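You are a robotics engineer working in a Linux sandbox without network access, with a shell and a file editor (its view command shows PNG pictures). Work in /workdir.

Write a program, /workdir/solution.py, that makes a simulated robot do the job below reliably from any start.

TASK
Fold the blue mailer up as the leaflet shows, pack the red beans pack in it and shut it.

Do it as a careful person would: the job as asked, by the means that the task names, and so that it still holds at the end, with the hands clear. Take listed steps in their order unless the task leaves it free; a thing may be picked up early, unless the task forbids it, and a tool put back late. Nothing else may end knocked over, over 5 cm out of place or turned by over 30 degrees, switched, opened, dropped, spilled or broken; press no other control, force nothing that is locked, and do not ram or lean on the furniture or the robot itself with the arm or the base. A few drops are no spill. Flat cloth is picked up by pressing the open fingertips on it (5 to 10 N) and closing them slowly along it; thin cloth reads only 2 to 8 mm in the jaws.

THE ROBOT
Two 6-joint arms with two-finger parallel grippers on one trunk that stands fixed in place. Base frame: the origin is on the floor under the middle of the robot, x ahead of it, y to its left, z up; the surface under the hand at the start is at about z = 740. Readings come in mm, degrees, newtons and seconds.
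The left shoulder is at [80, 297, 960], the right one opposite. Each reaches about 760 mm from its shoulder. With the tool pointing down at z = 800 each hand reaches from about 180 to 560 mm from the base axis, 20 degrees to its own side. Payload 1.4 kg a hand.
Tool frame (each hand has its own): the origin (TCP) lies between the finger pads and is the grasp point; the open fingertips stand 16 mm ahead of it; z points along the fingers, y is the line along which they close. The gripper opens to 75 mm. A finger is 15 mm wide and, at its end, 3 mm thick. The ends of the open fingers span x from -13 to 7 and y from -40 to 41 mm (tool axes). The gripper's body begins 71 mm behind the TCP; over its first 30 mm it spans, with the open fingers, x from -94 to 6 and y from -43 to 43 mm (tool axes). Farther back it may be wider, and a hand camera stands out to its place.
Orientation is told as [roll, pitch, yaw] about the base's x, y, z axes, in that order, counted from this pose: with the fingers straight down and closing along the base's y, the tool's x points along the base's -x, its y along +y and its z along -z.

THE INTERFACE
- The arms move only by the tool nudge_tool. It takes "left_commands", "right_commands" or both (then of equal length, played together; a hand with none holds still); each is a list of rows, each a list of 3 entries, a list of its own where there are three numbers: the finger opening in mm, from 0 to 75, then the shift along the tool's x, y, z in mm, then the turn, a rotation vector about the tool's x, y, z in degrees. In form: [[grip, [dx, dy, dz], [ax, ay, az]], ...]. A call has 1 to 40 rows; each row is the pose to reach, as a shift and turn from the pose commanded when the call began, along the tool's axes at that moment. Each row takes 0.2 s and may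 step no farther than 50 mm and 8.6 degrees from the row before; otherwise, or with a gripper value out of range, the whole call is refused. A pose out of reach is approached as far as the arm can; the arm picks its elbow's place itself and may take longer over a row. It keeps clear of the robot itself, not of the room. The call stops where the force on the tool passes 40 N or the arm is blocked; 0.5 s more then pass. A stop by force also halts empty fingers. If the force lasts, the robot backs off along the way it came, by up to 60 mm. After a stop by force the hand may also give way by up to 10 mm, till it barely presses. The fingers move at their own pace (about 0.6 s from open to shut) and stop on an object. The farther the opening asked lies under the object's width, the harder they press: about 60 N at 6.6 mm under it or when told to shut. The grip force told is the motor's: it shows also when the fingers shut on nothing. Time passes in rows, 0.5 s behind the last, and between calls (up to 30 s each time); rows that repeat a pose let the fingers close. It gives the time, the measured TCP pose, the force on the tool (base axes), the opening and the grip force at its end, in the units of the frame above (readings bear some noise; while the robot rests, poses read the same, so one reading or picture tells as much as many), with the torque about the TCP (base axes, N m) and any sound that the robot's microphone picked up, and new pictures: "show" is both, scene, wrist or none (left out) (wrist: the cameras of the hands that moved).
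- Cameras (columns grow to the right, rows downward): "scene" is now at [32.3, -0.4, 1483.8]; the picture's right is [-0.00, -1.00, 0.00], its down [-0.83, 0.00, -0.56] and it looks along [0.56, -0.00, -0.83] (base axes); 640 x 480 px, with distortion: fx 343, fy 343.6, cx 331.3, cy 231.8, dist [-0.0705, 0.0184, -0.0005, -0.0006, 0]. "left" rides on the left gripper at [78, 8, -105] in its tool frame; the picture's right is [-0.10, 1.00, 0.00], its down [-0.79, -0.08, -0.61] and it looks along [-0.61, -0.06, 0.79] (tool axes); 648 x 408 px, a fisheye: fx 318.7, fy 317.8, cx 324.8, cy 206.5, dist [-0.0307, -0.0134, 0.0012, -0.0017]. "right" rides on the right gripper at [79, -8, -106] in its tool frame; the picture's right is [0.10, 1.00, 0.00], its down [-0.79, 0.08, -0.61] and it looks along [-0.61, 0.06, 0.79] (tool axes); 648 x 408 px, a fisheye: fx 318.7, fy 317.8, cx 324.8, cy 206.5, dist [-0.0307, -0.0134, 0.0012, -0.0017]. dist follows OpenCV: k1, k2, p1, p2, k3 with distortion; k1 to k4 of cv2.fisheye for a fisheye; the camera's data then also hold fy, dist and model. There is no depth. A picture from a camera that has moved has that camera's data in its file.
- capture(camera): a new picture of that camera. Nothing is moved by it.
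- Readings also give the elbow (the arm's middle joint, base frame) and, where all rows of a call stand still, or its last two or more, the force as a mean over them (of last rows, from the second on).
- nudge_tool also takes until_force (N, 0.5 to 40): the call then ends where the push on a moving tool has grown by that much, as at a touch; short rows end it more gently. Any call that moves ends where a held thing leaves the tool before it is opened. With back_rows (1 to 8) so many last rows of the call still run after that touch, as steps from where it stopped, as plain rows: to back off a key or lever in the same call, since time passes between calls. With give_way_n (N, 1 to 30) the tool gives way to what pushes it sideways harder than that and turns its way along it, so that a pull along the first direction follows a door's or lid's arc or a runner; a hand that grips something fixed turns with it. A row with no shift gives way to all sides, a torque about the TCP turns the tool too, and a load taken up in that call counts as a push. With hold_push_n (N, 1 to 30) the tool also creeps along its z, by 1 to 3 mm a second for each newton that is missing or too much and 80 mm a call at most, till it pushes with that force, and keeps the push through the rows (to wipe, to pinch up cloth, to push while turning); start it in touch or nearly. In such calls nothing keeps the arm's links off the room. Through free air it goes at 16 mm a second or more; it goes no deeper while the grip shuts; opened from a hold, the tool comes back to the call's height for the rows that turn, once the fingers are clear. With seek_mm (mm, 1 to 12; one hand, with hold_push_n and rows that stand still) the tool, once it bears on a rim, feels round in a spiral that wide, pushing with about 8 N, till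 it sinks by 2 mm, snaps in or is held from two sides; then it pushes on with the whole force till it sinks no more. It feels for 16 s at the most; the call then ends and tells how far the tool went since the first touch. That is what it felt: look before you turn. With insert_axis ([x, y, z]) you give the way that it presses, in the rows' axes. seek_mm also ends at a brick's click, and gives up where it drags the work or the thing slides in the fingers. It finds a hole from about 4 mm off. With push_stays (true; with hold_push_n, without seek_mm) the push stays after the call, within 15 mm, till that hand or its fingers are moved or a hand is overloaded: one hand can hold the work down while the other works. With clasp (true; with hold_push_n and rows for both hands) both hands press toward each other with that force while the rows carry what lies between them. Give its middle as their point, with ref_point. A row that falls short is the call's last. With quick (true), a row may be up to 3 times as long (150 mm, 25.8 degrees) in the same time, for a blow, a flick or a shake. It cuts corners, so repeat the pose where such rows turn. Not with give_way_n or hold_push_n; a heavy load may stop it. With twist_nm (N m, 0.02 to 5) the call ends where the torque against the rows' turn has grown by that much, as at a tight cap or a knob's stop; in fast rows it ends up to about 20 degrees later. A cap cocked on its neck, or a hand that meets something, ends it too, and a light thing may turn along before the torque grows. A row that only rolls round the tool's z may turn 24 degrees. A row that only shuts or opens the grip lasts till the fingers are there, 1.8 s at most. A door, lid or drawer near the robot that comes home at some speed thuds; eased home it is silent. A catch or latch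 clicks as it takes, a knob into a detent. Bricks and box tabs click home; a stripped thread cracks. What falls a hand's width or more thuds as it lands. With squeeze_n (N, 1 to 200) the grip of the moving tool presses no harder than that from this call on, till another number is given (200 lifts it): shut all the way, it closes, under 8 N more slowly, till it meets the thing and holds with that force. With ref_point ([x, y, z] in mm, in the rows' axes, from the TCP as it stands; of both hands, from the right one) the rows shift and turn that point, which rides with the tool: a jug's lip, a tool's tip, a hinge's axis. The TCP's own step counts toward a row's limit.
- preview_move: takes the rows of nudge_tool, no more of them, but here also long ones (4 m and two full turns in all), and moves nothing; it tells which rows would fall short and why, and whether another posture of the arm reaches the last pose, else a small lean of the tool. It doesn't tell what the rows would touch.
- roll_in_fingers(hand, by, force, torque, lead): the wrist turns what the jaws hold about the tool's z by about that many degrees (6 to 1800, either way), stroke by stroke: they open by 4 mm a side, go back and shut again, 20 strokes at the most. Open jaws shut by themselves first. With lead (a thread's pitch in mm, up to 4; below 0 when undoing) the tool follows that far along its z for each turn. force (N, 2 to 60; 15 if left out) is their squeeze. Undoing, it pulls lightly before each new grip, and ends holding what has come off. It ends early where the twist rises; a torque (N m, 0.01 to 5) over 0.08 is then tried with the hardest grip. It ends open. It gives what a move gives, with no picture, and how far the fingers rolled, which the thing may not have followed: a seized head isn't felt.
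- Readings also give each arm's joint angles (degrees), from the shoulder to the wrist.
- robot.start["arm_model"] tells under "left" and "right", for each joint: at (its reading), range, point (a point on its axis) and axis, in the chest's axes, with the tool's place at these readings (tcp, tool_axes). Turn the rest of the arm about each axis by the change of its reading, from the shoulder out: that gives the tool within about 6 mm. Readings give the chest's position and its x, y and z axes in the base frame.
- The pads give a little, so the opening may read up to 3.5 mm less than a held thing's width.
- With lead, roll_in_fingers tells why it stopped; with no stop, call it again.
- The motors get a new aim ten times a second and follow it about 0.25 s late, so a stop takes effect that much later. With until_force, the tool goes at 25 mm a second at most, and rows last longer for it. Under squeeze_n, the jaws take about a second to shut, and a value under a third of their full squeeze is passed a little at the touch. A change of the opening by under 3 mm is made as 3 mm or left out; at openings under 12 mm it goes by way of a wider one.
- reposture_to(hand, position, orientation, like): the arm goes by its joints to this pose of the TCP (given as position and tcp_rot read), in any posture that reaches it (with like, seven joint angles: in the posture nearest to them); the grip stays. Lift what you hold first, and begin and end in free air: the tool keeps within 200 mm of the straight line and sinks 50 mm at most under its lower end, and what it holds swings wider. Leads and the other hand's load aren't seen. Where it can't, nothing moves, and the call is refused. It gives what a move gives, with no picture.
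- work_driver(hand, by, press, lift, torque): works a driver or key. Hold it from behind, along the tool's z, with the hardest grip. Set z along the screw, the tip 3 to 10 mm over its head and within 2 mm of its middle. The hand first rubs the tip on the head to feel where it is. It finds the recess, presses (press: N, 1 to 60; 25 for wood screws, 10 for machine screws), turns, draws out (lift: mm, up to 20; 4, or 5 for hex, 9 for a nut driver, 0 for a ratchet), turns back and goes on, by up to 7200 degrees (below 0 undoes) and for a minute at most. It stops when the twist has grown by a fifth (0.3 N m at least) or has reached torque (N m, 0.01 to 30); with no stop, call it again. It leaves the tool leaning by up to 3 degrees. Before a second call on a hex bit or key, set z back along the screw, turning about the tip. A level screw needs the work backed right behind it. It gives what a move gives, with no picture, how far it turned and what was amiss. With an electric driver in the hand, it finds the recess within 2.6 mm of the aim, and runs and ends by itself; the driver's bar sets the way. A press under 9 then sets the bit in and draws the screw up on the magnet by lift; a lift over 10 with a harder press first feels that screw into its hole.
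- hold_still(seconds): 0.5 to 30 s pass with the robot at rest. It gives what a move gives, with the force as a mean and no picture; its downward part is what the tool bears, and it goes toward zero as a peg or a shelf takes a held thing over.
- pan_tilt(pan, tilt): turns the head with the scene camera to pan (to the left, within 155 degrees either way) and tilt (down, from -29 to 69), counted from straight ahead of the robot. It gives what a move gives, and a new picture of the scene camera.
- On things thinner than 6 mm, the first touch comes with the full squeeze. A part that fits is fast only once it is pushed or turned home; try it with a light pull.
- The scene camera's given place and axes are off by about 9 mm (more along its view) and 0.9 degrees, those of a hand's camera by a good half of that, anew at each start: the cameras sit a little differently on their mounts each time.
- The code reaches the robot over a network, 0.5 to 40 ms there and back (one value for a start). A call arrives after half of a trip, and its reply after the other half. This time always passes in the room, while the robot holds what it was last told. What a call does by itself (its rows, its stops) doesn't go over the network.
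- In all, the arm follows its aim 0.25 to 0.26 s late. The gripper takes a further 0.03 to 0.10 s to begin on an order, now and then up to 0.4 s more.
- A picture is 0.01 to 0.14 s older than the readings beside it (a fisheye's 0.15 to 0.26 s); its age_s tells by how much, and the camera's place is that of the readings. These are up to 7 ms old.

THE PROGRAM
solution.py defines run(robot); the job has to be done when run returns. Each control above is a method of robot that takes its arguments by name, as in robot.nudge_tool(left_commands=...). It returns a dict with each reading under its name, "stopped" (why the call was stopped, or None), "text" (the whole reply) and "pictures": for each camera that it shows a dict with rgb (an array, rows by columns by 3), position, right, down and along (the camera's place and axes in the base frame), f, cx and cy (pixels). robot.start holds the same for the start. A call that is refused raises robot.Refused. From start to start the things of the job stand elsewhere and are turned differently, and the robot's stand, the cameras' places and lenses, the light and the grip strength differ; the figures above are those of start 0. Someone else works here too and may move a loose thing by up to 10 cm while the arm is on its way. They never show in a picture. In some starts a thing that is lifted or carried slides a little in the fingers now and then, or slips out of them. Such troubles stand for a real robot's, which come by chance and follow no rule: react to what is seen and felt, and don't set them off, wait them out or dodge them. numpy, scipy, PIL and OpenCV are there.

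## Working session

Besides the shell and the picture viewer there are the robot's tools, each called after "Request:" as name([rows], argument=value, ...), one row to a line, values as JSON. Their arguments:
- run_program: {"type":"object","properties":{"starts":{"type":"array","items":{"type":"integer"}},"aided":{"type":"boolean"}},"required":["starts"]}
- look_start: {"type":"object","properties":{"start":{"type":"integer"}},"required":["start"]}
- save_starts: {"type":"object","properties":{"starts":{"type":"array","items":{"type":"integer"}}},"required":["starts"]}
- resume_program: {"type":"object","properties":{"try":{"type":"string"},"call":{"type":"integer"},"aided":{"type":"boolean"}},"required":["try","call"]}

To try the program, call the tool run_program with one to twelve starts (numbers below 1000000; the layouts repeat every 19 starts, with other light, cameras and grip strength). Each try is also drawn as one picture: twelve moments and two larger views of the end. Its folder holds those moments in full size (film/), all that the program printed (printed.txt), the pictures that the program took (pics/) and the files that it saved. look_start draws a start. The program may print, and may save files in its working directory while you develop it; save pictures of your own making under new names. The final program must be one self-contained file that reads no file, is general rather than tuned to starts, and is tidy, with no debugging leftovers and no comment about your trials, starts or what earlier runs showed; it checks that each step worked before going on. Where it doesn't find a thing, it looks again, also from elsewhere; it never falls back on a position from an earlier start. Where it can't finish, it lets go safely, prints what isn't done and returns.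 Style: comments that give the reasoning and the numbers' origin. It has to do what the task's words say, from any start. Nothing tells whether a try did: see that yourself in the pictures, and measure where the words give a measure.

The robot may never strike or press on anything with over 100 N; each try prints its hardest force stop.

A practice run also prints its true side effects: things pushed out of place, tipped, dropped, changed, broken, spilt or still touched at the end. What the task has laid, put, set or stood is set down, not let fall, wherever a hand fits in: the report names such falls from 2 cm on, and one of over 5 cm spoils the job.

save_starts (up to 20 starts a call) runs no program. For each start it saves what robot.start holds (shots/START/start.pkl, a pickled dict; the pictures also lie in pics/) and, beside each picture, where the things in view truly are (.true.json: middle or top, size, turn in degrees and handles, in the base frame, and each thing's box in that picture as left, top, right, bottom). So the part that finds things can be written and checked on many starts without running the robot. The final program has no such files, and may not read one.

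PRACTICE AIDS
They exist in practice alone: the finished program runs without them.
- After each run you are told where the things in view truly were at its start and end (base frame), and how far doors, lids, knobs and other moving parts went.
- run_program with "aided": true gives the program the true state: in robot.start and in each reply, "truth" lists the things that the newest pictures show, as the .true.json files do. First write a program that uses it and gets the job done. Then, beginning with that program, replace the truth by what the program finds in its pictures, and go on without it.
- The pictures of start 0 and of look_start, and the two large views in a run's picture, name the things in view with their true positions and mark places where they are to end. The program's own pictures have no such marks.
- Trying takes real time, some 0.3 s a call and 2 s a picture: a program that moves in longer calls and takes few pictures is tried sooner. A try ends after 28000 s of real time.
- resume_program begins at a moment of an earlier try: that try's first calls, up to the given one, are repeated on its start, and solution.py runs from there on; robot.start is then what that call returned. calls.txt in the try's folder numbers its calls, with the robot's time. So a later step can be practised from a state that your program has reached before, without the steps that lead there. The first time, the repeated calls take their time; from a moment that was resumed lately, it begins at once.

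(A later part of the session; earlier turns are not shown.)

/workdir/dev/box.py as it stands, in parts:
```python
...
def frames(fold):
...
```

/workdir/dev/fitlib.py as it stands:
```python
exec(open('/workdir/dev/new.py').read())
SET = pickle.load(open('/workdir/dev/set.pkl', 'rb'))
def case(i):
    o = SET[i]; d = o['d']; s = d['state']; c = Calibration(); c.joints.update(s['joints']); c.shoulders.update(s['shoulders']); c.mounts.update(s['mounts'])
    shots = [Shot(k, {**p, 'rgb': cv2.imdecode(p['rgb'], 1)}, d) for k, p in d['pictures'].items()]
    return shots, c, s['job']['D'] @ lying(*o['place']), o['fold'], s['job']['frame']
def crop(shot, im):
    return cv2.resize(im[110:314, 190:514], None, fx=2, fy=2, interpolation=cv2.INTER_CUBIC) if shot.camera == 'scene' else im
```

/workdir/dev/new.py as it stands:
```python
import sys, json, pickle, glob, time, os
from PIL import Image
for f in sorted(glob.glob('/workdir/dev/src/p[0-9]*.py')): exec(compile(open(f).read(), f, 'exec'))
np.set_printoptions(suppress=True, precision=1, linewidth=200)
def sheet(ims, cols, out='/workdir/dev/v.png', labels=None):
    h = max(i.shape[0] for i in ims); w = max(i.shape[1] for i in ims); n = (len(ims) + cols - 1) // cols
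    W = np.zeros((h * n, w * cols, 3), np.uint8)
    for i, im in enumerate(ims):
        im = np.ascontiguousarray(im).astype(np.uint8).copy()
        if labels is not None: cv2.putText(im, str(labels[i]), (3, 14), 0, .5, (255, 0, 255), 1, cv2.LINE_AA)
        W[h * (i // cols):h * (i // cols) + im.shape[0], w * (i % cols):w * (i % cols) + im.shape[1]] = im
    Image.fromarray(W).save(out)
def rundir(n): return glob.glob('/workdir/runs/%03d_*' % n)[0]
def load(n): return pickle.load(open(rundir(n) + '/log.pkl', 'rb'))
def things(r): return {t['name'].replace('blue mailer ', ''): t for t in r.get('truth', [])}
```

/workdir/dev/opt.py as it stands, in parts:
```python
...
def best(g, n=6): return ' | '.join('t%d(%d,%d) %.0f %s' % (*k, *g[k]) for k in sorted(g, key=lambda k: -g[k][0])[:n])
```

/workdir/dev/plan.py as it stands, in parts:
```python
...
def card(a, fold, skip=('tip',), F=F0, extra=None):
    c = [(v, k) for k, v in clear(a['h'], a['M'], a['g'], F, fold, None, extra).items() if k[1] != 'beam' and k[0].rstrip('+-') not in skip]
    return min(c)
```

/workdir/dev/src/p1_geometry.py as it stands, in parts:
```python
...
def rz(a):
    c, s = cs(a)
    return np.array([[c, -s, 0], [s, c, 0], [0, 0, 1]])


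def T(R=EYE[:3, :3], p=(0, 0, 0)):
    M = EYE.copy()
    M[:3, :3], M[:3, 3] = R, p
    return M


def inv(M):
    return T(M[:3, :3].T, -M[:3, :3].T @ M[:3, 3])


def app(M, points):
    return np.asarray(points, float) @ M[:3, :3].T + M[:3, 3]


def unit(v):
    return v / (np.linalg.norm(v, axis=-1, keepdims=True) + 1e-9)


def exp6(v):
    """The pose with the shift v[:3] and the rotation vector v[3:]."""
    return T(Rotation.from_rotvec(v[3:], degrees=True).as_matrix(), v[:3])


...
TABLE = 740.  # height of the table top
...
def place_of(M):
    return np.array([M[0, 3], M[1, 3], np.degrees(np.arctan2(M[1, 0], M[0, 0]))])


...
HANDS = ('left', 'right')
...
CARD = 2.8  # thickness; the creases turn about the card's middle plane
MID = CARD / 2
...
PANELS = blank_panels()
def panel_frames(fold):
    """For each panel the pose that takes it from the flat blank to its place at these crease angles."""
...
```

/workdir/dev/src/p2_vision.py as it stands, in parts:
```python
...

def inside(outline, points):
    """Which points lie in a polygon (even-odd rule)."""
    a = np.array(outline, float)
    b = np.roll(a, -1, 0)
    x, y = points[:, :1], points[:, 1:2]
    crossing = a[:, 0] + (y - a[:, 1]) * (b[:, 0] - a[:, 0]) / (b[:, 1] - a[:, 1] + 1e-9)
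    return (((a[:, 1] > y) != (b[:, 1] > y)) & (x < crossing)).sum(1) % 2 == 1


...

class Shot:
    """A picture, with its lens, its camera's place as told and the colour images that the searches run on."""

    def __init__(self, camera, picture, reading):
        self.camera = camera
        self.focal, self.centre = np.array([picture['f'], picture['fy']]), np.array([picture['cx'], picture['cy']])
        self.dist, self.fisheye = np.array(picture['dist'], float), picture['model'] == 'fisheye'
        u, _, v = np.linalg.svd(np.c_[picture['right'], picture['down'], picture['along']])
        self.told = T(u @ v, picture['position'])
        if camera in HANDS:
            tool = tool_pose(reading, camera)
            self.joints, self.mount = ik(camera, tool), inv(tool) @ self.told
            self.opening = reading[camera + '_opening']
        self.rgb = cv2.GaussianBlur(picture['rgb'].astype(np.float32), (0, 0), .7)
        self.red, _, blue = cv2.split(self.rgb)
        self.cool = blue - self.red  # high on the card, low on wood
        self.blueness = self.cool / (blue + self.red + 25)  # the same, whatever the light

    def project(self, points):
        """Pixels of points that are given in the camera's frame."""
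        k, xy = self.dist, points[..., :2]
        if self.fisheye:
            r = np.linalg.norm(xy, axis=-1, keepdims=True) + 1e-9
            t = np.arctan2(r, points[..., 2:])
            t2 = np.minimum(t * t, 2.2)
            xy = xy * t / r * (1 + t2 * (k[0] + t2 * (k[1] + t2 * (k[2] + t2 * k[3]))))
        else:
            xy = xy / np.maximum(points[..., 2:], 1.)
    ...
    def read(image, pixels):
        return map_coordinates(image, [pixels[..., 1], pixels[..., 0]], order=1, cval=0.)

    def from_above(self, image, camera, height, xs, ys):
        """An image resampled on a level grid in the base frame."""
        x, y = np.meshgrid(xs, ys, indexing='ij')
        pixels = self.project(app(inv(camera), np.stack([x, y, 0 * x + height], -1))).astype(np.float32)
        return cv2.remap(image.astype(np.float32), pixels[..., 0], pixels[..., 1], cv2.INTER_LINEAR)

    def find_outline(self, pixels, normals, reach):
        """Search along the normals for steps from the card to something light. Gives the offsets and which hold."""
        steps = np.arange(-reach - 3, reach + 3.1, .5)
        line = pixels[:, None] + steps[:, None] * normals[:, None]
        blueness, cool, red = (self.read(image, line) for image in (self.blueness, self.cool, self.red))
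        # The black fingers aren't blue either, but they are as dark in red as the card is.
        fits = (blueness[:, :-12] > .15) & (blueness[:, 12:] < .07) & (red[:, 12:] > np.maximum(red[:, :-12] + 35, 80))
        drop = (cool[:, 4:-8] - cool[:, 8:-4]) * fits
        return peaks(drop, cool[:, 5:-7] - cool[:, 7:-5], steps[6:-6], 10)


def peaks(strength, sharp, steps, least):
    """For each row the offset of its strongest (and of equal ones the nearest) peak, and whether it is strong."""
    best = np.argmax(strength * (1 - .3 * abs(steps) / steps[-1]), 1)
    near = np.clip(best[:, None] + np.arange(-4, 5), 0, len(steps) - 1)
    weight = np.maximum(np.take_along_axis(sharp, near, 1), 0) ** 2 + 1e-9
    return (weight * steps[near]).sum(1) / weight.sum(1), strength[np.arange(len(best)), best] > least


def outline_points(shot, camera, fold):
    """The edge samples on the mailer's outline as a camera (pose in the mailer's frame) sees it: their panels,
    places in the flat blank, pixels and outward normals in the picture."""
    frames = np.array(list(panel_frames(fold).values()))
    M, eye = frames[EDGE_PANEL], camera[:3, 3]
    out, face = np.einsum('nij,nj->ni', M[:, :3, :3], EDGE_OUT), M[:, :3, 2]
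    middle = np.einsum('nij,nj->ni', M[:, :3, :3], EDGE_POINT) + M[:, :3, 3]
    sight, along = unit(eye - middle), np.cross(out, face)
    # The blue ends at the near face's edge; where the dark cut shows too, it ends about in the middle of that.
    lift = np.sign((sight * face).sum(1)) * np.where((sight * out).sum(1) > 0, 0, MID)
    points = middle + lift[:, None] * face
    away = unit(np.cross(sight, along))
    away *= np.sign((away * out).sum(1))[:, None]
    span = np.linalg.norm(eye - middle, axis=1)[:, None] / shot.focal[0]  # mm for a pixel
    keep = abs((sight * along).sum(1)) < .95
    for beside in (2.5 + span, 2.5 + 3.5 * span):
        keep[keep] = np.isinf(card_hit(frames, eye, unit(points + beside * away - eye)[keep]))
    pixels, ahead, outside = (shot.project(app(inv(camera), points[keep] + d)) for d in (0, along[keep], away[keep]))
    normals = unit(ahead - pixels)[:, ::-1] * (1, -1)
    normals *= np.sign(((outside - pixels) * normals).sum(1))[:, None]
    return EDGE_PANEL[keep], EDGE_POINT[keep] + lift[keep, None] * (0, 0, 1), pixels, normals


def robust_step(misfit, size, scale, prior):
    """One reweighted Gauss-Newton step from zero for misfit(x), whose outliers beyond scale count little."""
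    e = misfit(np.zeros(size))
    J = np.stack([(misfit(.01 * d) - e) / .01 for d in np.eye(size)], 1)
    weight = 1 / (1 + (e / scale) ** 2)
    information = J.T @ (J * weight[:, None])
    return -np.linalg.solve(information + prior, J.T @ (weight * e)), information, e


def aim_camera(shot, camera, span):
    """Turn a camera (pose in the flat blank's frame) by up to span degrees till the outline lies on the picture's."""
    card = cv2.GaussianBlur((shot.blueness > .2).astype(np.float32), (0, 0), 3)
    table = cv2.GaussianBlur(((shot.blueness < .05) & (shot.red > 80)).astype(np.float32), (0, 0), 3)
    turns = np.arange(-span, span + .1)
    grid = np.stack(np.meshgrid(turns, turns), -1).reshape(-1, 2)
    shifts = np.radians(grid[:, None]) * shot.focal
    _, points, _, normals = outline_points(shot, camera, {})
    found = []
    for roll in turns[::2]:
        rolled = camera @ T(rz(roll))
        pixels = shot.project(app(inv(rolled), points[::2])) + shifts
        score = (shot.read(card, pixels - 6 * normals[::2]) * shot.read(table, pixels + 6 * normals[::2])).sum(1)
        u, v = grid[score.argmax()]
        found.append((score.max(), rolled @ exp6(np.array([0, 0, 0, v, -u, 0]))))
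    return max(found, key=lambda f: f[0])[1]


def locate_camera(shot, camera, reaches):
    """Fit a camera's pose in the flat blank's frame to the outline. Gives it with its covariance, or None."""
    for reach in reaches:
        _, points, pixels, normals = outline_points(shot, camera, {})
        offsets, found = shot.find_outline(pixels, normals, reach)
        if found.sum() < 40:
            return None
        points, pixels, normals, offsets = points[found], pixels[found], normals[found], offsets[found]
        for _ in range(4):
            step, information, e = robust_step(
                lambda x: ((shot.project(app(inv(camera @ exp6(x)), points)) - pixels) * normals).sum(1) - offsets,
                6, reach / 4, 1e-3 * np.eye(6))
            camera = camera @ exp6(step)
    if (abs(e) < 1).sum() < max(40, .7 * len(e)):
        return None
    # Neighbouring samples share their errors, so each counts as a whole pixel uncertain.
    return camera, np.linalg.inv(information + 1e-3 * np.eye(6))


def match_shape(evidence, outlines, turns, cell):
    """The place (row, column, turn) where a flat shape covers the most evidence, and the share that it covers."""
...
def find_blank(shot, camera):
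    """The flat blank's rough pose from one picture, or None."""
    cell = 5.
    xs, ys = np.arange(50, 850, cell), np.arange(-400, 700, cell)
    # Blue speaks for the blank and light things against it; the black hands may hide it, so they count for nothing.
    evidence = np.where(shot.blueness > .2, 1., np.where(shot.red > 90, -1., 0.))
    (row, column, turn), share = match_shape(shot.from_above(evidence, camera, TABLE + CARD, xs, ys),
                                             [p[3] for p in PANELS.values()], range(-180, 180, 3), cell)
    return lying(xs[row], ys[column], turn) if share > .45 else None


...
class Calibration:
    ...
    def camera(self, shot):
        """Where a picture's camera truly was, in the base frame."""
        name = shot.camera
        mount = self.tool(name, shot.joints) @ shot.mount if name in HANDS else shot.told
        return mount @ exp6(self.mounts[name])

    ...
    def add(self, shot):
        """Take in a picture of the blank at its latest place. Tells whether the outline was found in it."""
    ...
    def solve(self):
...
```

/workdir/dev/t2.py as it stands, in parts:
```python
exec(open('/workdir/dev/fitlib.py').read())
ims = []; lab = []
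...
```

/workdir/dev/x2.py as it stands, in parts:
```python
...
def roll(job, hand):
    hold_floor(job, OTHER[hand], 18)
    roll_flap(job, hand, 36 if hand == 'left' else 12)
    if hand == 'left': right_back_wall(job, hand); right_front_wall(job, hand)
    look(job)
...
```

View /workdir/dev/v.png

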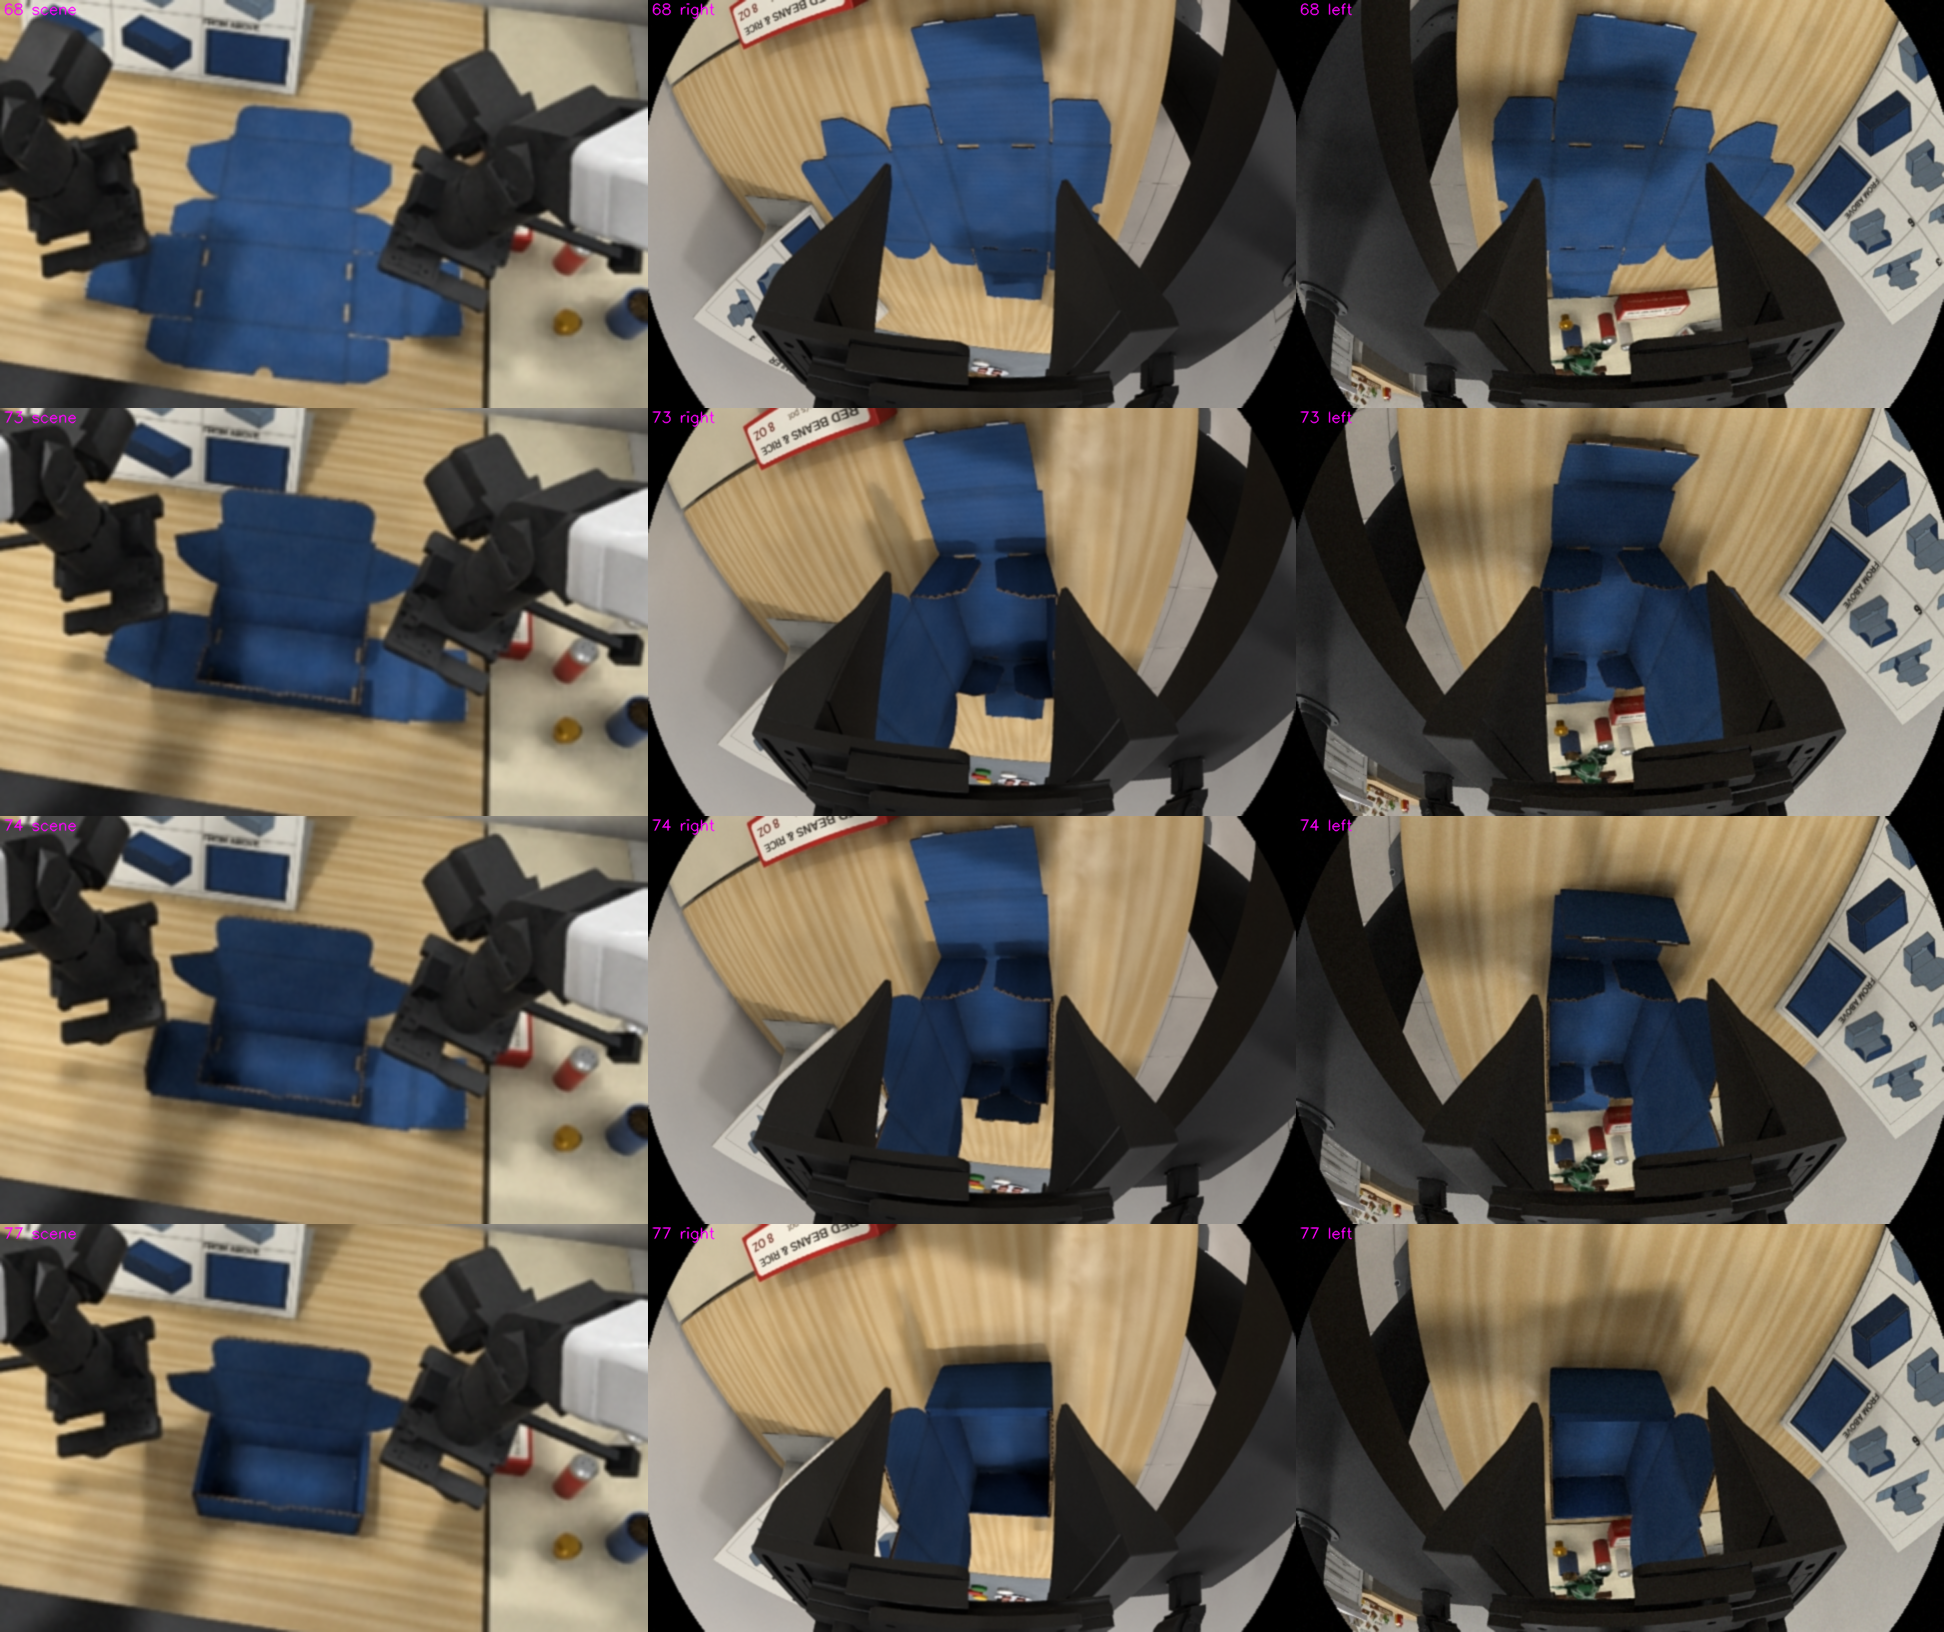

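```bash
cd /workdir/dev && python3 - <<'EOF'
s = open('src/p2_vision.py').read()
old = s[s.index("def inside(outline"):s.index("class Shot:")]
new = '''def blank_map(cell=.25):
    """The flat blank as an image that holds each panel's number, -1 beside it. Gives a function that reads it."""
    corner, image = np.array([-125., -235.]), np.full((int(410 / cell), int(470 / cell)), -1, np.int8)
    for i, (*_, outline) in enumerate(PANELS.values()):
        cv2.fillPoly(image, [np.round((outline - corner) / cell).astype(np.int32)[:, ::-1].copy()], i)

    def panel_at(x, y):
        return image[np.clip((x - corner[0]) / cell + .5, 0, image.shape[0] - 1).astype(int),
                     np.clip((y - corner[1]) / cell + .5, 0, image.shape[1] - 1).astype(int)]
    return panel_at


panel_at = blank_map()


def edge_samples(spacing=5.):
    """Points along every panel's border in the flat blank: their panel, place and outward direction."""
    rows = []
    for i, (*_, outline) in enumerate(PANELS.values()):
        corners = np.array(outline, float)
        for a, b in zip(corners, np.roll(corners, -1, 0)):
            out = unit(b - a)[::-1] * (1, -1)
            out *= -1 if panel_at(*(a + b) / 2 + out) == i else 1
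            count = int((np.linalg.norm(b - a) - 2) / spacing + .5)
            rows += [(i, *(a + (b - a) * (k + .5) / count), MID, *out, 0) for k in range(count)]
    rows = np.array(rows)
    return rows[:, 0].astype(int), rows[:, 1:4], rows[:, 4:]


EDGE_PANEL, EDGE_POINT, EDGE_OUT = edge_samples()
EDGE_CUT = panel_at(*(EDGE_POINT + EDGE_OUT).T[:2]) < 0  # the others are creases
FACE_POINT = np.array([(x, y, MID) for x in np.arange(-112., 275, 12) for y in np.arange(-222., 223, 12)
                       if panel_at(x, y) >= 0])
FACE_PANEL = panel_at(*FACE_POINT.T[:2]).astype(int)


def stacked_frames(fold):
    return np.array(list(panel_frames(fold).values()))


def folded(frames, panels, points):
    """Where points of the flat blank come to lie."""
    return np.einsum('nij,nj->ni', frames[panels, :3, :3], points) + frames[panels, :3, 3]


def card_hit(frames, origin, directions):
    """For each panel and ray, how far the ray goes till it meets the panel (inf where it passes by)."""
    start = np.einsum('pij,pi->pj', frames[:, :3, :3], origin - frames[:, :3, 3])[..., None]
    d = frames[:, :3, :3].transpose(0, 2, 1) @ directions.T
    t = (MID - start[:, 2]) / (d[:, 2] + 1e-9)
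    met = panel_at(start[:, 0] + t * d[:, 0], start[:, 1] + t * d[:, 1]) == np.arange(len(frames))[:, None]
    return np.where(met & (t > 0), t, np.inf)


'''
s = s.replace(old, new)
old = s[s.index("def outline_points("):s.index("def robust_step(")]
new = '''def edge_points(shot, camera, frames, inner=False):
    """The edge samples that a camera (pose in the mailer's frame) sees on the mailer's outline, and with inner also
    the cut edges that it sees against the card: their panels, places in the flat blank, pixels, outward normals in
    the picture, and whether they are on the outline."""
    M, eye = frames[EDGE_PANEL], camera[:3, 3]
    out, face = np.einsum('nij,nj->ni', M[:, :3, :3], EDGE_OUT), M[:, :3, 2]
    middle = folded(frames, EDGE_PANEL, EDGE_POINT)
    distance = np.linalg.norm(eye - middle, axis=1)
    sight, along = unit(eye - middle), np.cross(out, face)
    facing = (sight * out).sum(1)
    # The blue ends at the near face's edge; where the dark cut shows too, it ends about in the middle of that.
    lift = np.sign((sight * face).sum(1)) * np.where(facing > 0, 0, MID)
    points = middle + lift[:, None] * face
    away = unit(np.cross(sight, along))
    away *= np.sign((away * out).sum(1))[:, None]
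    span = distance[:, None] / shot.focal[0]  # mm for a pixel
    usable = abs((sight * along).sum(1)) < .95
    outline = usable.copy()
    for beside in (3 + span, 3 + 3.5 * span):
        outline[outline] = np.isinf(card_hit(frames, eye, unit(points + beside * away - eye)[outline])).all(0)
    keep = usable & EDGE_CUT & ~outline & (facing > .3) & inner
    keep[keep] = (card_hit(frames, eye, -sight[keep]) > distance[keep] - 4).all(0)
    keep |= outline
    pixels, ahead, outside = shot.project(app(inv(camera), [points[keep] + d for d in (0, along[keep], away[keep])]))
    normals = unit(ahead - pixels)[:, ::-1] * (1, -1)
    normals *= np.sign(((outside - pixels) * normals).sum(1))[:, None]
    return EDGE_PANEL[keep], EDGE_POINT[keep] + lift[keep, None] * (0, 0, 1), pixels, normals, outline[keep]


'''
s = s.replace(old, new)
s = s.replace("_, points, _, normals = outline_points(shot, camera, {})", "_, points, _, normals, _ = edge_points(shot, camera, stacked_frames({}))")
s = s.replace("_, points, pixels, normals = outline_points(shot, camera, {})", "_, points, pixels, normals, _ = edge_points(shot, camera, stacked_frames({}))")
open('src/p2_vision.py', 'w').write(s)
EOF
grep -n "inside(\|outline_points\|card_hit" src/*.py
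cat > t3.py <<'EOF'
exec(open('/workdir/dev/fitlib.py').read())
ims = []; lab = []
for i in map(int, sys.argv[1:]):
    shots, c, F, fold, _ = case(i); fr = stacked_frames(fold)
    for s in shots:
        t = time.time(); pan, pts, px, nr, ol = edge_points(s, inv(F) @ c.camera(s), fr, True); t = time.time() - t
        im = np.dstack([np.clip(s.blueness + .2, 0, .8) * 318] * 3).astype(np.uint8); k = 2 if s.camera == 'scene' else 1
        im = np.ascontiguousarray(crop(s, im))
        for p, o in zip(px, ol):
            q = (p - (190, 110) + .5) * 2 - .5 if k == 2 else p
            cv2.circle(im, tuple(np.round(q * 16).astype(int).tolist()), 12, (0, 255, 0) if o else (255, 0, 0), -1, cv2.LINE_AA, 4)
        ims.append(im); lab.append('%d %s %.1f ms %d' % (i, s.camera, t * 1000, len(px)))
sheet(ims, 3, labels=lab)
EOF
python3 t3.py 74 46 106
```

```text
src/p2_vision.py:48:def card_hit(frames, origin, directions):
src/p2_vision.py:138:        outline[outline] = np.isinf(card_hit(frames, eye, unit(points + beside * away - eye)[outline])).all(0)
src/p2_vision.py:140:    keep[keep] = (card_hit(frames, eye, -sight[keep]) > distance[keep] - 4).all(0)
```

View /workdir/dev/v.png

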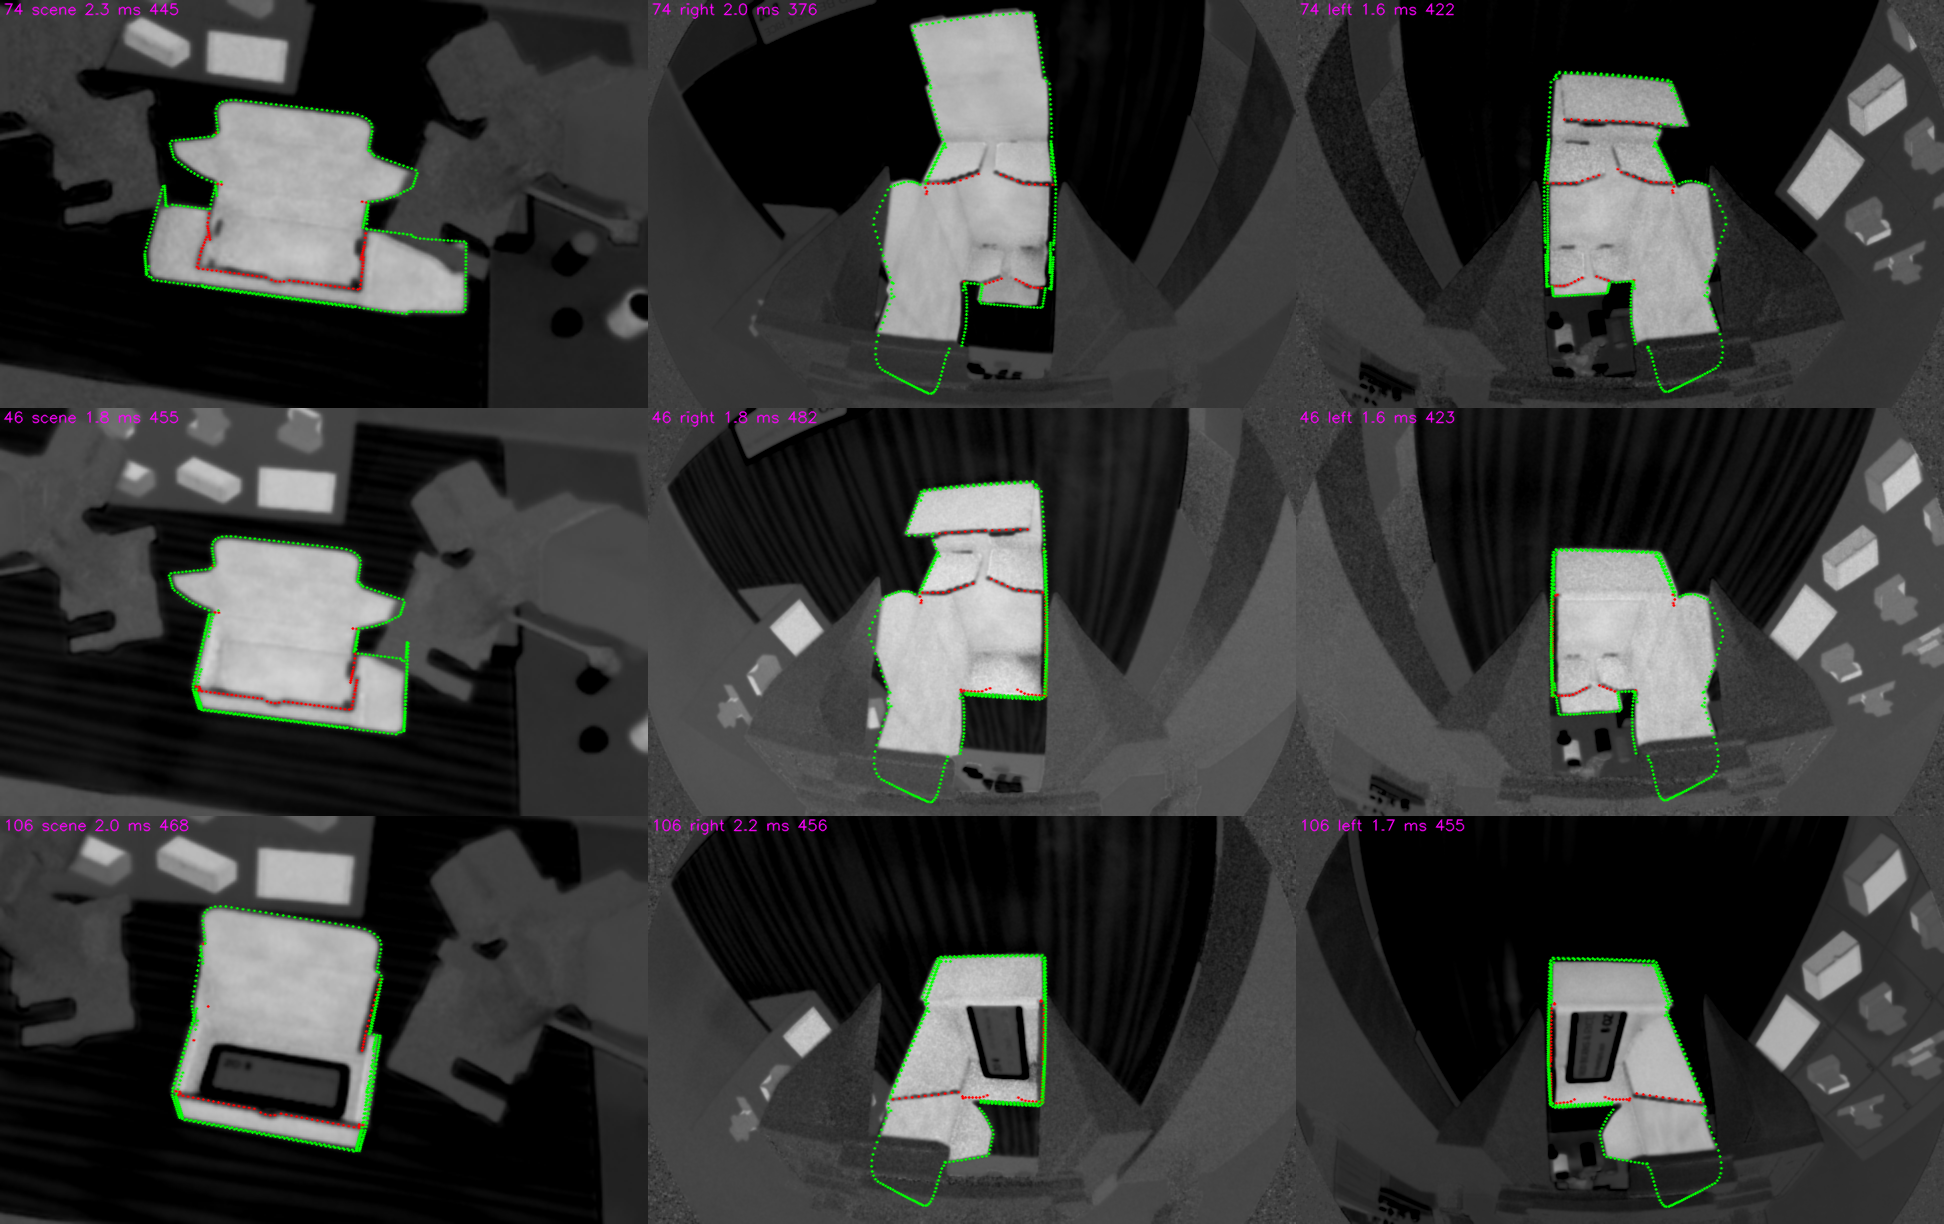

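```bash
cd /workdir/dev && python3 - <<'EOF'
s = open('src/p2_vision.py').read()
old = s[s.index("    facing = (sight * out).sum(1)"):s.index("    keep = usable & EDGE_CUT")]
new = '''    facing, away = (sight * out).sum(1), unit(np.cross(sight, along))
    away *= np.sign((away * out).sum(1))[:, None]
    # The blue ends at the outer face's edge; where the dark cut shows there, it ends about in the middle of that.
    lift = np.sign((away * face).sum(1)) * np.where(EDGE_CUT & (facing > 0), 0, MID)
    points = middle + lift[:, None] * face
    usable = abs((sight * along).sum(1)) < .95
    outline = usable.copy()
    for beside in (1., 4., 4 + 3.5 * distance[:, None] / shot.focal[0]):  # the last: room for some pixels of table
        outline[outline] = np.isinf(card_hit(frames, eye, unit(middle + beside * away - eye)[outline])).all(0)
'''
s = s.replace(old, new)
s = s.replace('''        self.blueness = self.cool / (blue + self.red + 25)  # the same, whatever the light
''', '''        self.blueness = self.cool / (blue + self.red + 25)  # the same, whatever the light
        # Blue speaks for the card and light things against it; the black hands may hide it, so they count for nothing.
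        self.card = np.clip((self.blueness - .1) / .12, 0, 1)
        self.light = ((self.blueness < .07) & (self.red > 80)).astype(np.float32)
        # A cut edge is a thin brown line in the blue. Wider gaps than the card is thick are something else.
        self.slack = 4 if camera in HANDS else 2  # pixels by which a model's edge may miss and still count
        smooth, disc = cv2.GaussianBlur(self.blueness, (0, 0), self.slack / 4), np.ones((2 * self.slack + 3,) * 2, np.uint8)
        closed = cv2.morphologyEx(smooth, cv2.MORPH_CLOSE, disc)
        self.line = (closed - smooth) * (closed > .2)
        self.near_line = cv2.dilate(np.clip(self.line / .05 - 1, 0, 1), np.ones((self.slack + 1,) * 2, np.uint8))
''')
s = s.replace('''        return peaks(drop, cool[:, 5:-7] - cool[:, 7:-5], steps[6:-6], 10)
''', '''        return peaks(drop, cool[:, 5:-7] - cool[:, 7:-5], steps[6:-6], 10)

    def find_cut(self, pixels, normals, reach):
        """The same for cut edges that are seen against the card."""
        steps = np.arange(-reach - 1, reach + 1.1, .5)
        line = self.read(self.line, pixels[:, None] + steps[:, None] * normals[:, None])
        return peaks(line, line, steps, .07)

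    def outline_marks(self, pixels, normals):
        """For each point of a supposed outline, how far the picture speaks for it and how far against."""
        inner, outer = pixels - self.slack * normals, pixels + self.slack * normals
        return (self.read(self.card, inner) * self.read(self.light, outer),
                self.read(self.light, inner) + self.read(self.card, outer))
''')
s = s.replace('''    card = cv2.GaussianBlur((shot.blueness > .2).astype(np.float32), (0, 0), 3)
    table = cv2.GaussianBlur(((shot.blueness < .05) & (shot.red > 80)).astype(np.float32), (0, 0), 3)
''', '''    card, table = (cv2.GaussianBlur(image, (0, 0), 3) for image in (shot.card, shot.light))
''')
s = s.replace('''    # Blue speaks for the blank and light things against it; the black hands may hide it, so they count for nothing.
    evidence = np.where(shot.blueness > .2, 1., np.where(shot.red > 90, -1., 0.))
    (row, column, turn), share = match_shape(shot.from_above(evidence, camera, TABLE + CARD, xs, ys),''', '''    (row, column, turn), share = match_shape(shot.from_above(shot.card - shot.light, camera, TABLE + CARD, xs, ys),''')
open('src/p2_vision.py', 'w').write(s)
open('src/p2b_fit.py', 'w').write('''# ------------------------------------------------------------------------------------------- seeing the folded mailer
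# A view is a shot with its camera's pose in the base frame. A fold gives the angle of each crease by its panel's name.

CREASES = list(PANELS)[1:]


def agreement(views, frame, fold):
    """How well the mailer in this state explains the pictures."""
    frames, total = stacked_frames(fold), 0.
    faces = folded(frames, FACE_PANEL, FACE_POINT)
    for shot, camera in views:
        camera = inv(frame) @ camera
        _, _, pixels, normals, outline = edge_points(shot, camera, frames, True)
        good, bad = shot.outline_marks(pixels[outline], normals[outline])
        cuts = shot.read(shot.near_line, pixels[~outline]) - .3 * shot.read(shot.card, pixels[~outline])
        missing = shot.read(shot.light, shot.project(app(inv(camera), faces)))
        total += .6 * (good - bad).sum() + cuts.sum() - .5 * missing.sum()
    return total


def search_place(view, frame, fold, span, turn):
    """The frame, up to span and turn away, at which the mailer's outline fits a picture of the head camera best."""
    (shot, camera), frames = view, stacked_frames(fold)
    panels, points, _, normals, _ = edge_points(shot, inv(frame) @ camera, frames)
    points, normals = folded(frames, panels, points)[::3], normals[::3]
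    steps = np.arange(-span, span + 1, 5.)
    shifts = np.stack(np.meshgrid(steps, steps, [0]), -1).reshape(-1, 1, 3)
    found = []
    for yaw in np.arange(-turn, turn + 1, 2.5):
        turned = frame @ T(rz(yaw))
        pixels = shot.project(app(inv(camera), app(turned, points) + shifts))
        good, bad = shot.outline_marks(pixels, normals @ rz(yaw)[:2, :2])
        score = (good - bad / 2).sum(1)
        found.append((score.max(), T(p=shifts[score.argmax(), 0]) @ turned))
    return max(found, key=lambda f: f[0])[1]


def refine(views, frame, fold):
    """Fit the mailer's place and all its creases to the nearest edges in the pictures. The cameras may give a little."""
    count = 3 + len(CREASES)
    sizes = np.concatenate([np.full(3, 30.), np.full(len(CREASES), 6.)]
                           + [np.repeat((.7, .25) if shot.camera in HANDS else (1.5, .1), 3) for shot, _ in views])

    def state(x):
        placed = frame @ T(rz(x[2]), (x[0], x[1], 0))
        angles = {name: fold.get(name, 0) + change for name, change in zip(CREASES, x[3:])}
        return placed, angles, [inv(placed) @ c @ exp6(v) for (_, c), v in zip(views, x[count:].reshape(-1, 6))]

    def misfit(step):
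        _, angles, cameras = state(x + step)
        frames = stacked_frames(angles)
        return np.concatenate([((shot.project(app(inv(camera), folded(frames, panels, points))) - pixels) * normals).sum(1)
                               / shot.slack * 2 for camera, (shot, panels, points, pixels, normals) in zip(cameras, pairs)])

    x = np.zeros(len(sizes))
    for reach in (2., 1.5, 1., .75):
        _, angles, cameras = state(x)
        pairs = []
        for (shot, _), camera in zip(views, cameras):
            panels, points, pixels, normals, outline = edge_points(shot, camera, stacked_frames(angles), True)
            offsets, found = np.where(outline, *(search(pixels, normals, reach * shot.slack)
                                                 for search in (shot.find_outline, shot.find_cut)))
            pairs.append((shot, *(a[found > 0] for a in (panels, points, pixels + offsets[:, None] * normals, normals))))
        for _ in range(2):
            x += robust_step(misfit, len(x), reach / 2, np.diag(4 / sizes ** 2), x)[0]
    return state(x)[:2]


def doubt(views, frame, fold):
    """The share of the mailer's outline that the pictures speak against."""
    good, bad = 0., 20.
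    for shot, camera in views:
        _, _, pixels, normals, _ = edge_points(shot, inv(frame) @ camera, stacked_frames(fold))
        good, bad = np.add((good, bad), np.sum(shot.outline_marks(pixels, normals), 1))
    return bad / (good + bad)


def fit_mailer(views, frame, folds, loose):
    """The mailer's frame and fold, from the pictures and from folds that it may be in. Each of the loose creases is
    tried through its whole swing. The first view is the head camera's."""
    found = []
    for fold in folds:
        place = search_place(views[0], frame, fold, 110, 25)
        place, fold = refine(views, search_place(views[0], place, fold, 10, 5), fold)
        for name in loose:
            angles = fold[name] + np.arange(-140, 141, 4.)
            angles = angles[(angles > -30) & (angles < 125)]
            # A small charge for each degree keeps a crease that is out of sight where it is supposed to be.
            fold[name] = max(angles, key=lambda a: agreement(views, place, {**fold, name: a}) - .1 * abs(a - fold[name]))
        place, fold = refine(views, place, fold)
        found.append((agreement(views, place, fold), place, fold))
    return max(found, key=lambda f: f[0])[1:]


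''')
s = open('src/p2_vision.py').read()
s = s.replace('''def robust_step(misfit, size, scale, prior):
    """One reweighted Gauss-Newton step from zero for misfit(x), whose outliers beyond scale count little."""''', '''def robust_step(misfit, size, scale, prior, gone=0.):
    """One reweighted Gauss-Newton step from zero for misfit(x), whose outliers beyond scale count little. The prior
    (an information matrix) holds it near where it began, which is gone behind."""''')
s = s.replace("return -np.linalg.solve(information + prior, J.T @ (weight * e)), information, e", "return -np.linalg.solve(information + prior, J.T @ (weight * e) + (prior * gone).sum(1)), information, e")
open('src/p2_vision.py', 'w').write(s)
EOF
cat > t4.py <<'EOF'
exec(open('/workdir/dev/fitlib.py').read())
from multiprocessing import Pool
ab = lambda k: ''.join(w[0] for w in k.split()) if ' ' in k else k
def one(i):
    shots, c, F, fold, _ = case(i); views = [(s, c.camera(s)) for s in sorted(shots, key=lambda s: s.camera != 'scene')]
    t = time.time(); P, f = refine(views, F, fold); t = time.time() - t
    return '%d %s %s %s doubt %.2f %.1fs ' % (i, SET[i]['run'][:3] + '_' + SET[i]['run'][9:], SET[i]['tag'].split('<')[-1], place_of(inv(F) @ P), doubt(views, P, f), t) + ' '.join('%s %.0f>%.0f' % (ab(k), fold.get(k, 0), f[k]) for k in CREASES if abs(f[k] - fold.get(k, 0)) > 2.5)
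if __name__ == '__main__':
    with Pool(2) as p:
        for r in p.imap(one, eval(sys.argv[1])): print(r)
EOF
ls src; export OMP_NUM_THREADS=1; python3 t4.py "list(range(67,84))+list(range(92,109))+[89]"
```

```text
p1_geometry.py
p2_vision.py
p2b_fit.py
p3_pack.py
p4_arms.py
p5_job.py
p6_walls.py
p7_sides.py
p8_lid.py
67 079_14 curls [ 1.6  0.2 -0.9] doubt 0.03 0.2s 
68 079_14 curls [ 1.6 -0.2 -0.9] doubt 0.03 0.2s 
69 079_14 walls [ 1.4 -0.  -0.8] doubt 0.13 0.1s 
70 079_14 walls [ 1.8 -0.8 -0.9] doubt 0.05 0.2s 
71 079_14 moved [ 2.9 -0.5 -0.6] doubt 0.10 0.1s 
72 079_14 ears [ 2.  -0.8 -0.1] doubt 0.08 0.1s 
73 079_14 ears [ 1.6  0.2 -0.4] doubt 0.06 0.1s 
74 079_14 roll [ 2.2 -1.2 -0.5] doubt 0.05 0.2s 
75 079_14 side [ 2.  -0.9 -0.5] doubt 0.04 0.1s 
76 079_14 roll [ 2.4  0.6 -0.5] doubt 0.05 0.2s 
77 079_14 side [ 1.5  0.9 -0.8] doubt 0.04 0.1s 
78 079_14 lean [ 1.7  0.1 -0.4] doubt 0.04 0.1s 
79 079_14 pack [ 2.8 -1.3 -0.3] doubt 0.05 0.1s 
80 079_14 wing [ 1.8 -0.4 -0.6] doubt 0.04 0.1s 
81 079_14 wing [ 1.6  0.  -0.2] doubt 0.05 0.1s 
82 079_14 tuck [ 3.  -0.2 -0.2] doubt 0.05 0.1s 
83 079_14 shut [ 3.  -0.5 -0.2] doubt 0.07 0.1s 
92 079_9 curls [ 0.7 -0.7 -0. ] doubt 0.03 0.2s 
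93 079_9 curls [ 0.5 -0.7 -0. ] doubt 0.03 0.2s 
94 079_9 walls [ 0.5 -0.4  0.2] doubt 0.17 0.1s 
95 079_9 walls [ 1.7 -0.9  0.2] doubt 0.07 0.1s 
96 079_9 moved [ 1.3 -0.7 -0.3] doubt 0.09 0.1s 
97 079_9 ears [ 1.7 -1.   0.3] doubt 0.11 0.1s 
98 079_9 ears [ 1.3  0.5 -0.1] doubt 0.09 0.1s 
99 079_9 roll [ 1.1 -1.5  0.5] doubt 0.05 0.2s 
100 079_9 side [ 1.2 -0.9 -0.2] doubt 0.04 0.2s 
101 079_9 roll [ 1.2  0.9 -0.1] doubt 0.06 0.2s 
102 079_9 side [1.3 0.3 0.8] doubt 0.04 0.1s 
103 079_9 lean [ 1.4 -0.1  0.4] doubt 0.16 0.2s 
104 079_9 pack [ 1.9 -0.9  0.7] doubt 0.10 0.2s 
105 079_9 wing [ 1.1 -1.   0.7] doubt 0.09 0.2s 
106 079_9 wing [ 1.2 -0.7  0.8] doubt 0.09 0.2s 
107 079_9 tuck [ 2.  -0.4  0.9] doubt 0.08 0.2s 
108 079_9 shut [ 1.9 -0.9 -0.1] doubt 0.07 0.1s 
89 079_3 ears [ 0.7 -0.8 -0. ] doubt 0.09 0.1s 
```

```bash
cd /workdir/dev && cat > t5.py <<'EOF'
exec(open('/workdir/dev/fitlib.py').read())
from multiprocessing import Pool
ab = lambda k: ''.join(w[0] for w in k.split()) if ' ' in k else k
def one(i):
    shots, c, F, fold, prev = case(i); views = [(s, c.camera(s)) for s in sorted(shots, key=lambda s: s.camera != 'scene')]
    rng = np.random.default_rng(i); before = SET[i - 1]['fold'] if SET[i - 1]['run'] == SET[i]['run'] else {}
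    before = {k: before.get(k, 0) for k in CREASES}; fold = {k: fold.get(k, 0) for k in CREASES}
    loose = [k for k in CREASES if abs(before[k] - fold[k]) > 9]
    if MODE == 'wrong': guess = [before]
    else: guess = [{k: fold[k] + rng.uniform(-10, 10) if k in loose else before[k] for k in CREASES}]
    start = F @ T(rz(rng.uniform(-15, 15)), (*rng.uniform(-70, 70, 2), 0))
    t = time.time(); P, f = fit_mailer(views, start, guess, loose); t = time.time() - t
    return '%d %s %s %s doubt %.2f %.1fs ' % (i, SET[i]['run'][:3] + '_' + SET[i]['run'][9:], SET[i]['tag'].split('<')[-1], place_of(inv(F) @ P), doubt(views, P, f), t) + ' '.join('%s %.0f>%.0f' % (ab(k), fold.get(k, 0), f[k]) for k in CREASES if abs(f[k] - fold.get(k, 0)) > 3.5)
MODE = sys.argv[2]
if __name__ == '__main__':
    with Pool(2) as p:
        for r in p.imap(one, eval(sys.argv[1])): print(r)
EOF
export OMP_NUM_THREADS=1; python3 t5.py "list(range(67,84))+list(range(92,109))+[89]" right
```

```text
67 079_14 curls [ 1.6  0.2 -0.9] doubt 0.03 1.2s 
68 079_14 curls [ 1.6 -0.3 -0.9] doubt 0.03 1.2s 
69 079_14 walls [ 1.4  0.  -0.8] doubt 0.13 1.2s li 40>43
70 079_14 walls [ 1.8 -0.8 -0.9] doubt 0.05 1.7s 
71 079_14 moved [ 2.9 -0.5 -0.6] doubt 0.10 1.0s 
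72 079_14 ears [ 2.  -0.8 -0.1] doubt 0.08 1.4s 
73 079_14 ears [ 1.6  0.2 -0.4] doubt 0.06 1.4s 
74 079_14 roll [ 2.2 -1.2 -0.5] doubt 0.05 1.6s 
75 079_14 side [ 2.  -0.9 -0.5] doubt 0.04 1.5s lt 79>64 li 100>60
76 079_14 roll [ 2.4  0.7 -0.5] doubt 0.05 1.4s 
77 079_14 side [ 1.6  0.8 -0.8] doubt 0.04 1.5s rfe 90>86 rbe 90>82 rt 80>68 ri 100>123
78 079_14 lean [ 1.7  0.1 -0.4] doubt 0.04 1.0s 
79 079_14 pack [ 2.8 -1.3 -0.3] doubt 0.05 0.9s 
80 079_14 wing [ 1.8 -0.5 -0.6] doubt 0.04 1.1s 
81 079_14 wing [ 1.6  0.1 -0.2] doubt 0.05 1.1s 
82 079_14 tuck [ 3.  -0.1 -0.2] doubt 0.05 1.2s 
83 079_14 shut [ 3.  -0.5 -0.2] doubt 0.09 1.1s 
92 079_9 curls [ 0.7 -0.7 -0. ] doubt 0.03 1.2s 
93 079_9 curls [ 0.5 -0.6 -0. ] doubt 0.03 1.2s lt 1>-4 li 12>18
94 079_9 walls [ 0.4 -0.4  0.2] doubt 0.15 1.3s tuck 1>5
95 079_9 walls [ 1.6 -0.9  0.2] doubt 0.07 1.7s 
96 079_9 moved [ 1.3 -0.7 -0.3] doubt 0.09 1.1s 
97 079_9 ears [ 1.7 -1.   0.3] doubt 0.11 1.5s 
98 079_9 ears [ 1.3  0.4 -0.1] doubt 0.09 1.5s 
99 079_9 roll [ 1.1 -1.5  0.5] doubt 0.05 1.6s 
100 079_9 side [ 1.2 -0.9 -0.2] doubt 0.04 1.6s lbe 90>79 lt 79>68 li 100>52
101 079_9 roll [ 1.2  0.9 -0.1] doubt 0.08 1.4s rt 11>18 ri 87>82
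102 079_9 side [1.4 0.3 0.8] doubt 0.04 1.6s rbe 90>83 rt 79>58 ri 100>106
103 079_9 lean [ 1.4 -0.1  0.4] doubt 0.16 1.1s 
104 079_9 pack [ 2.  -0.9  0.8] doubt 0.10 1.0s 
105 079_9 wing [ 1.1 -1.   0.7] doubt 0.09 1.1s 
106 079_9 wing [ 1.2 -0.7  0.8] doubt 0.09 1.2s 
107 079_9 tuck [ 2.  -0.4  0.9] doubt 0.08 1.2s 
108 079_9 shut [ 1.9 -0.9 -0.1] doubt 0.07 1.2s lid 92>117 tuck 88>63
89 079_3 ears [ 0.7 -0.8 -0. ] doubt 0.09 1.7s 
```

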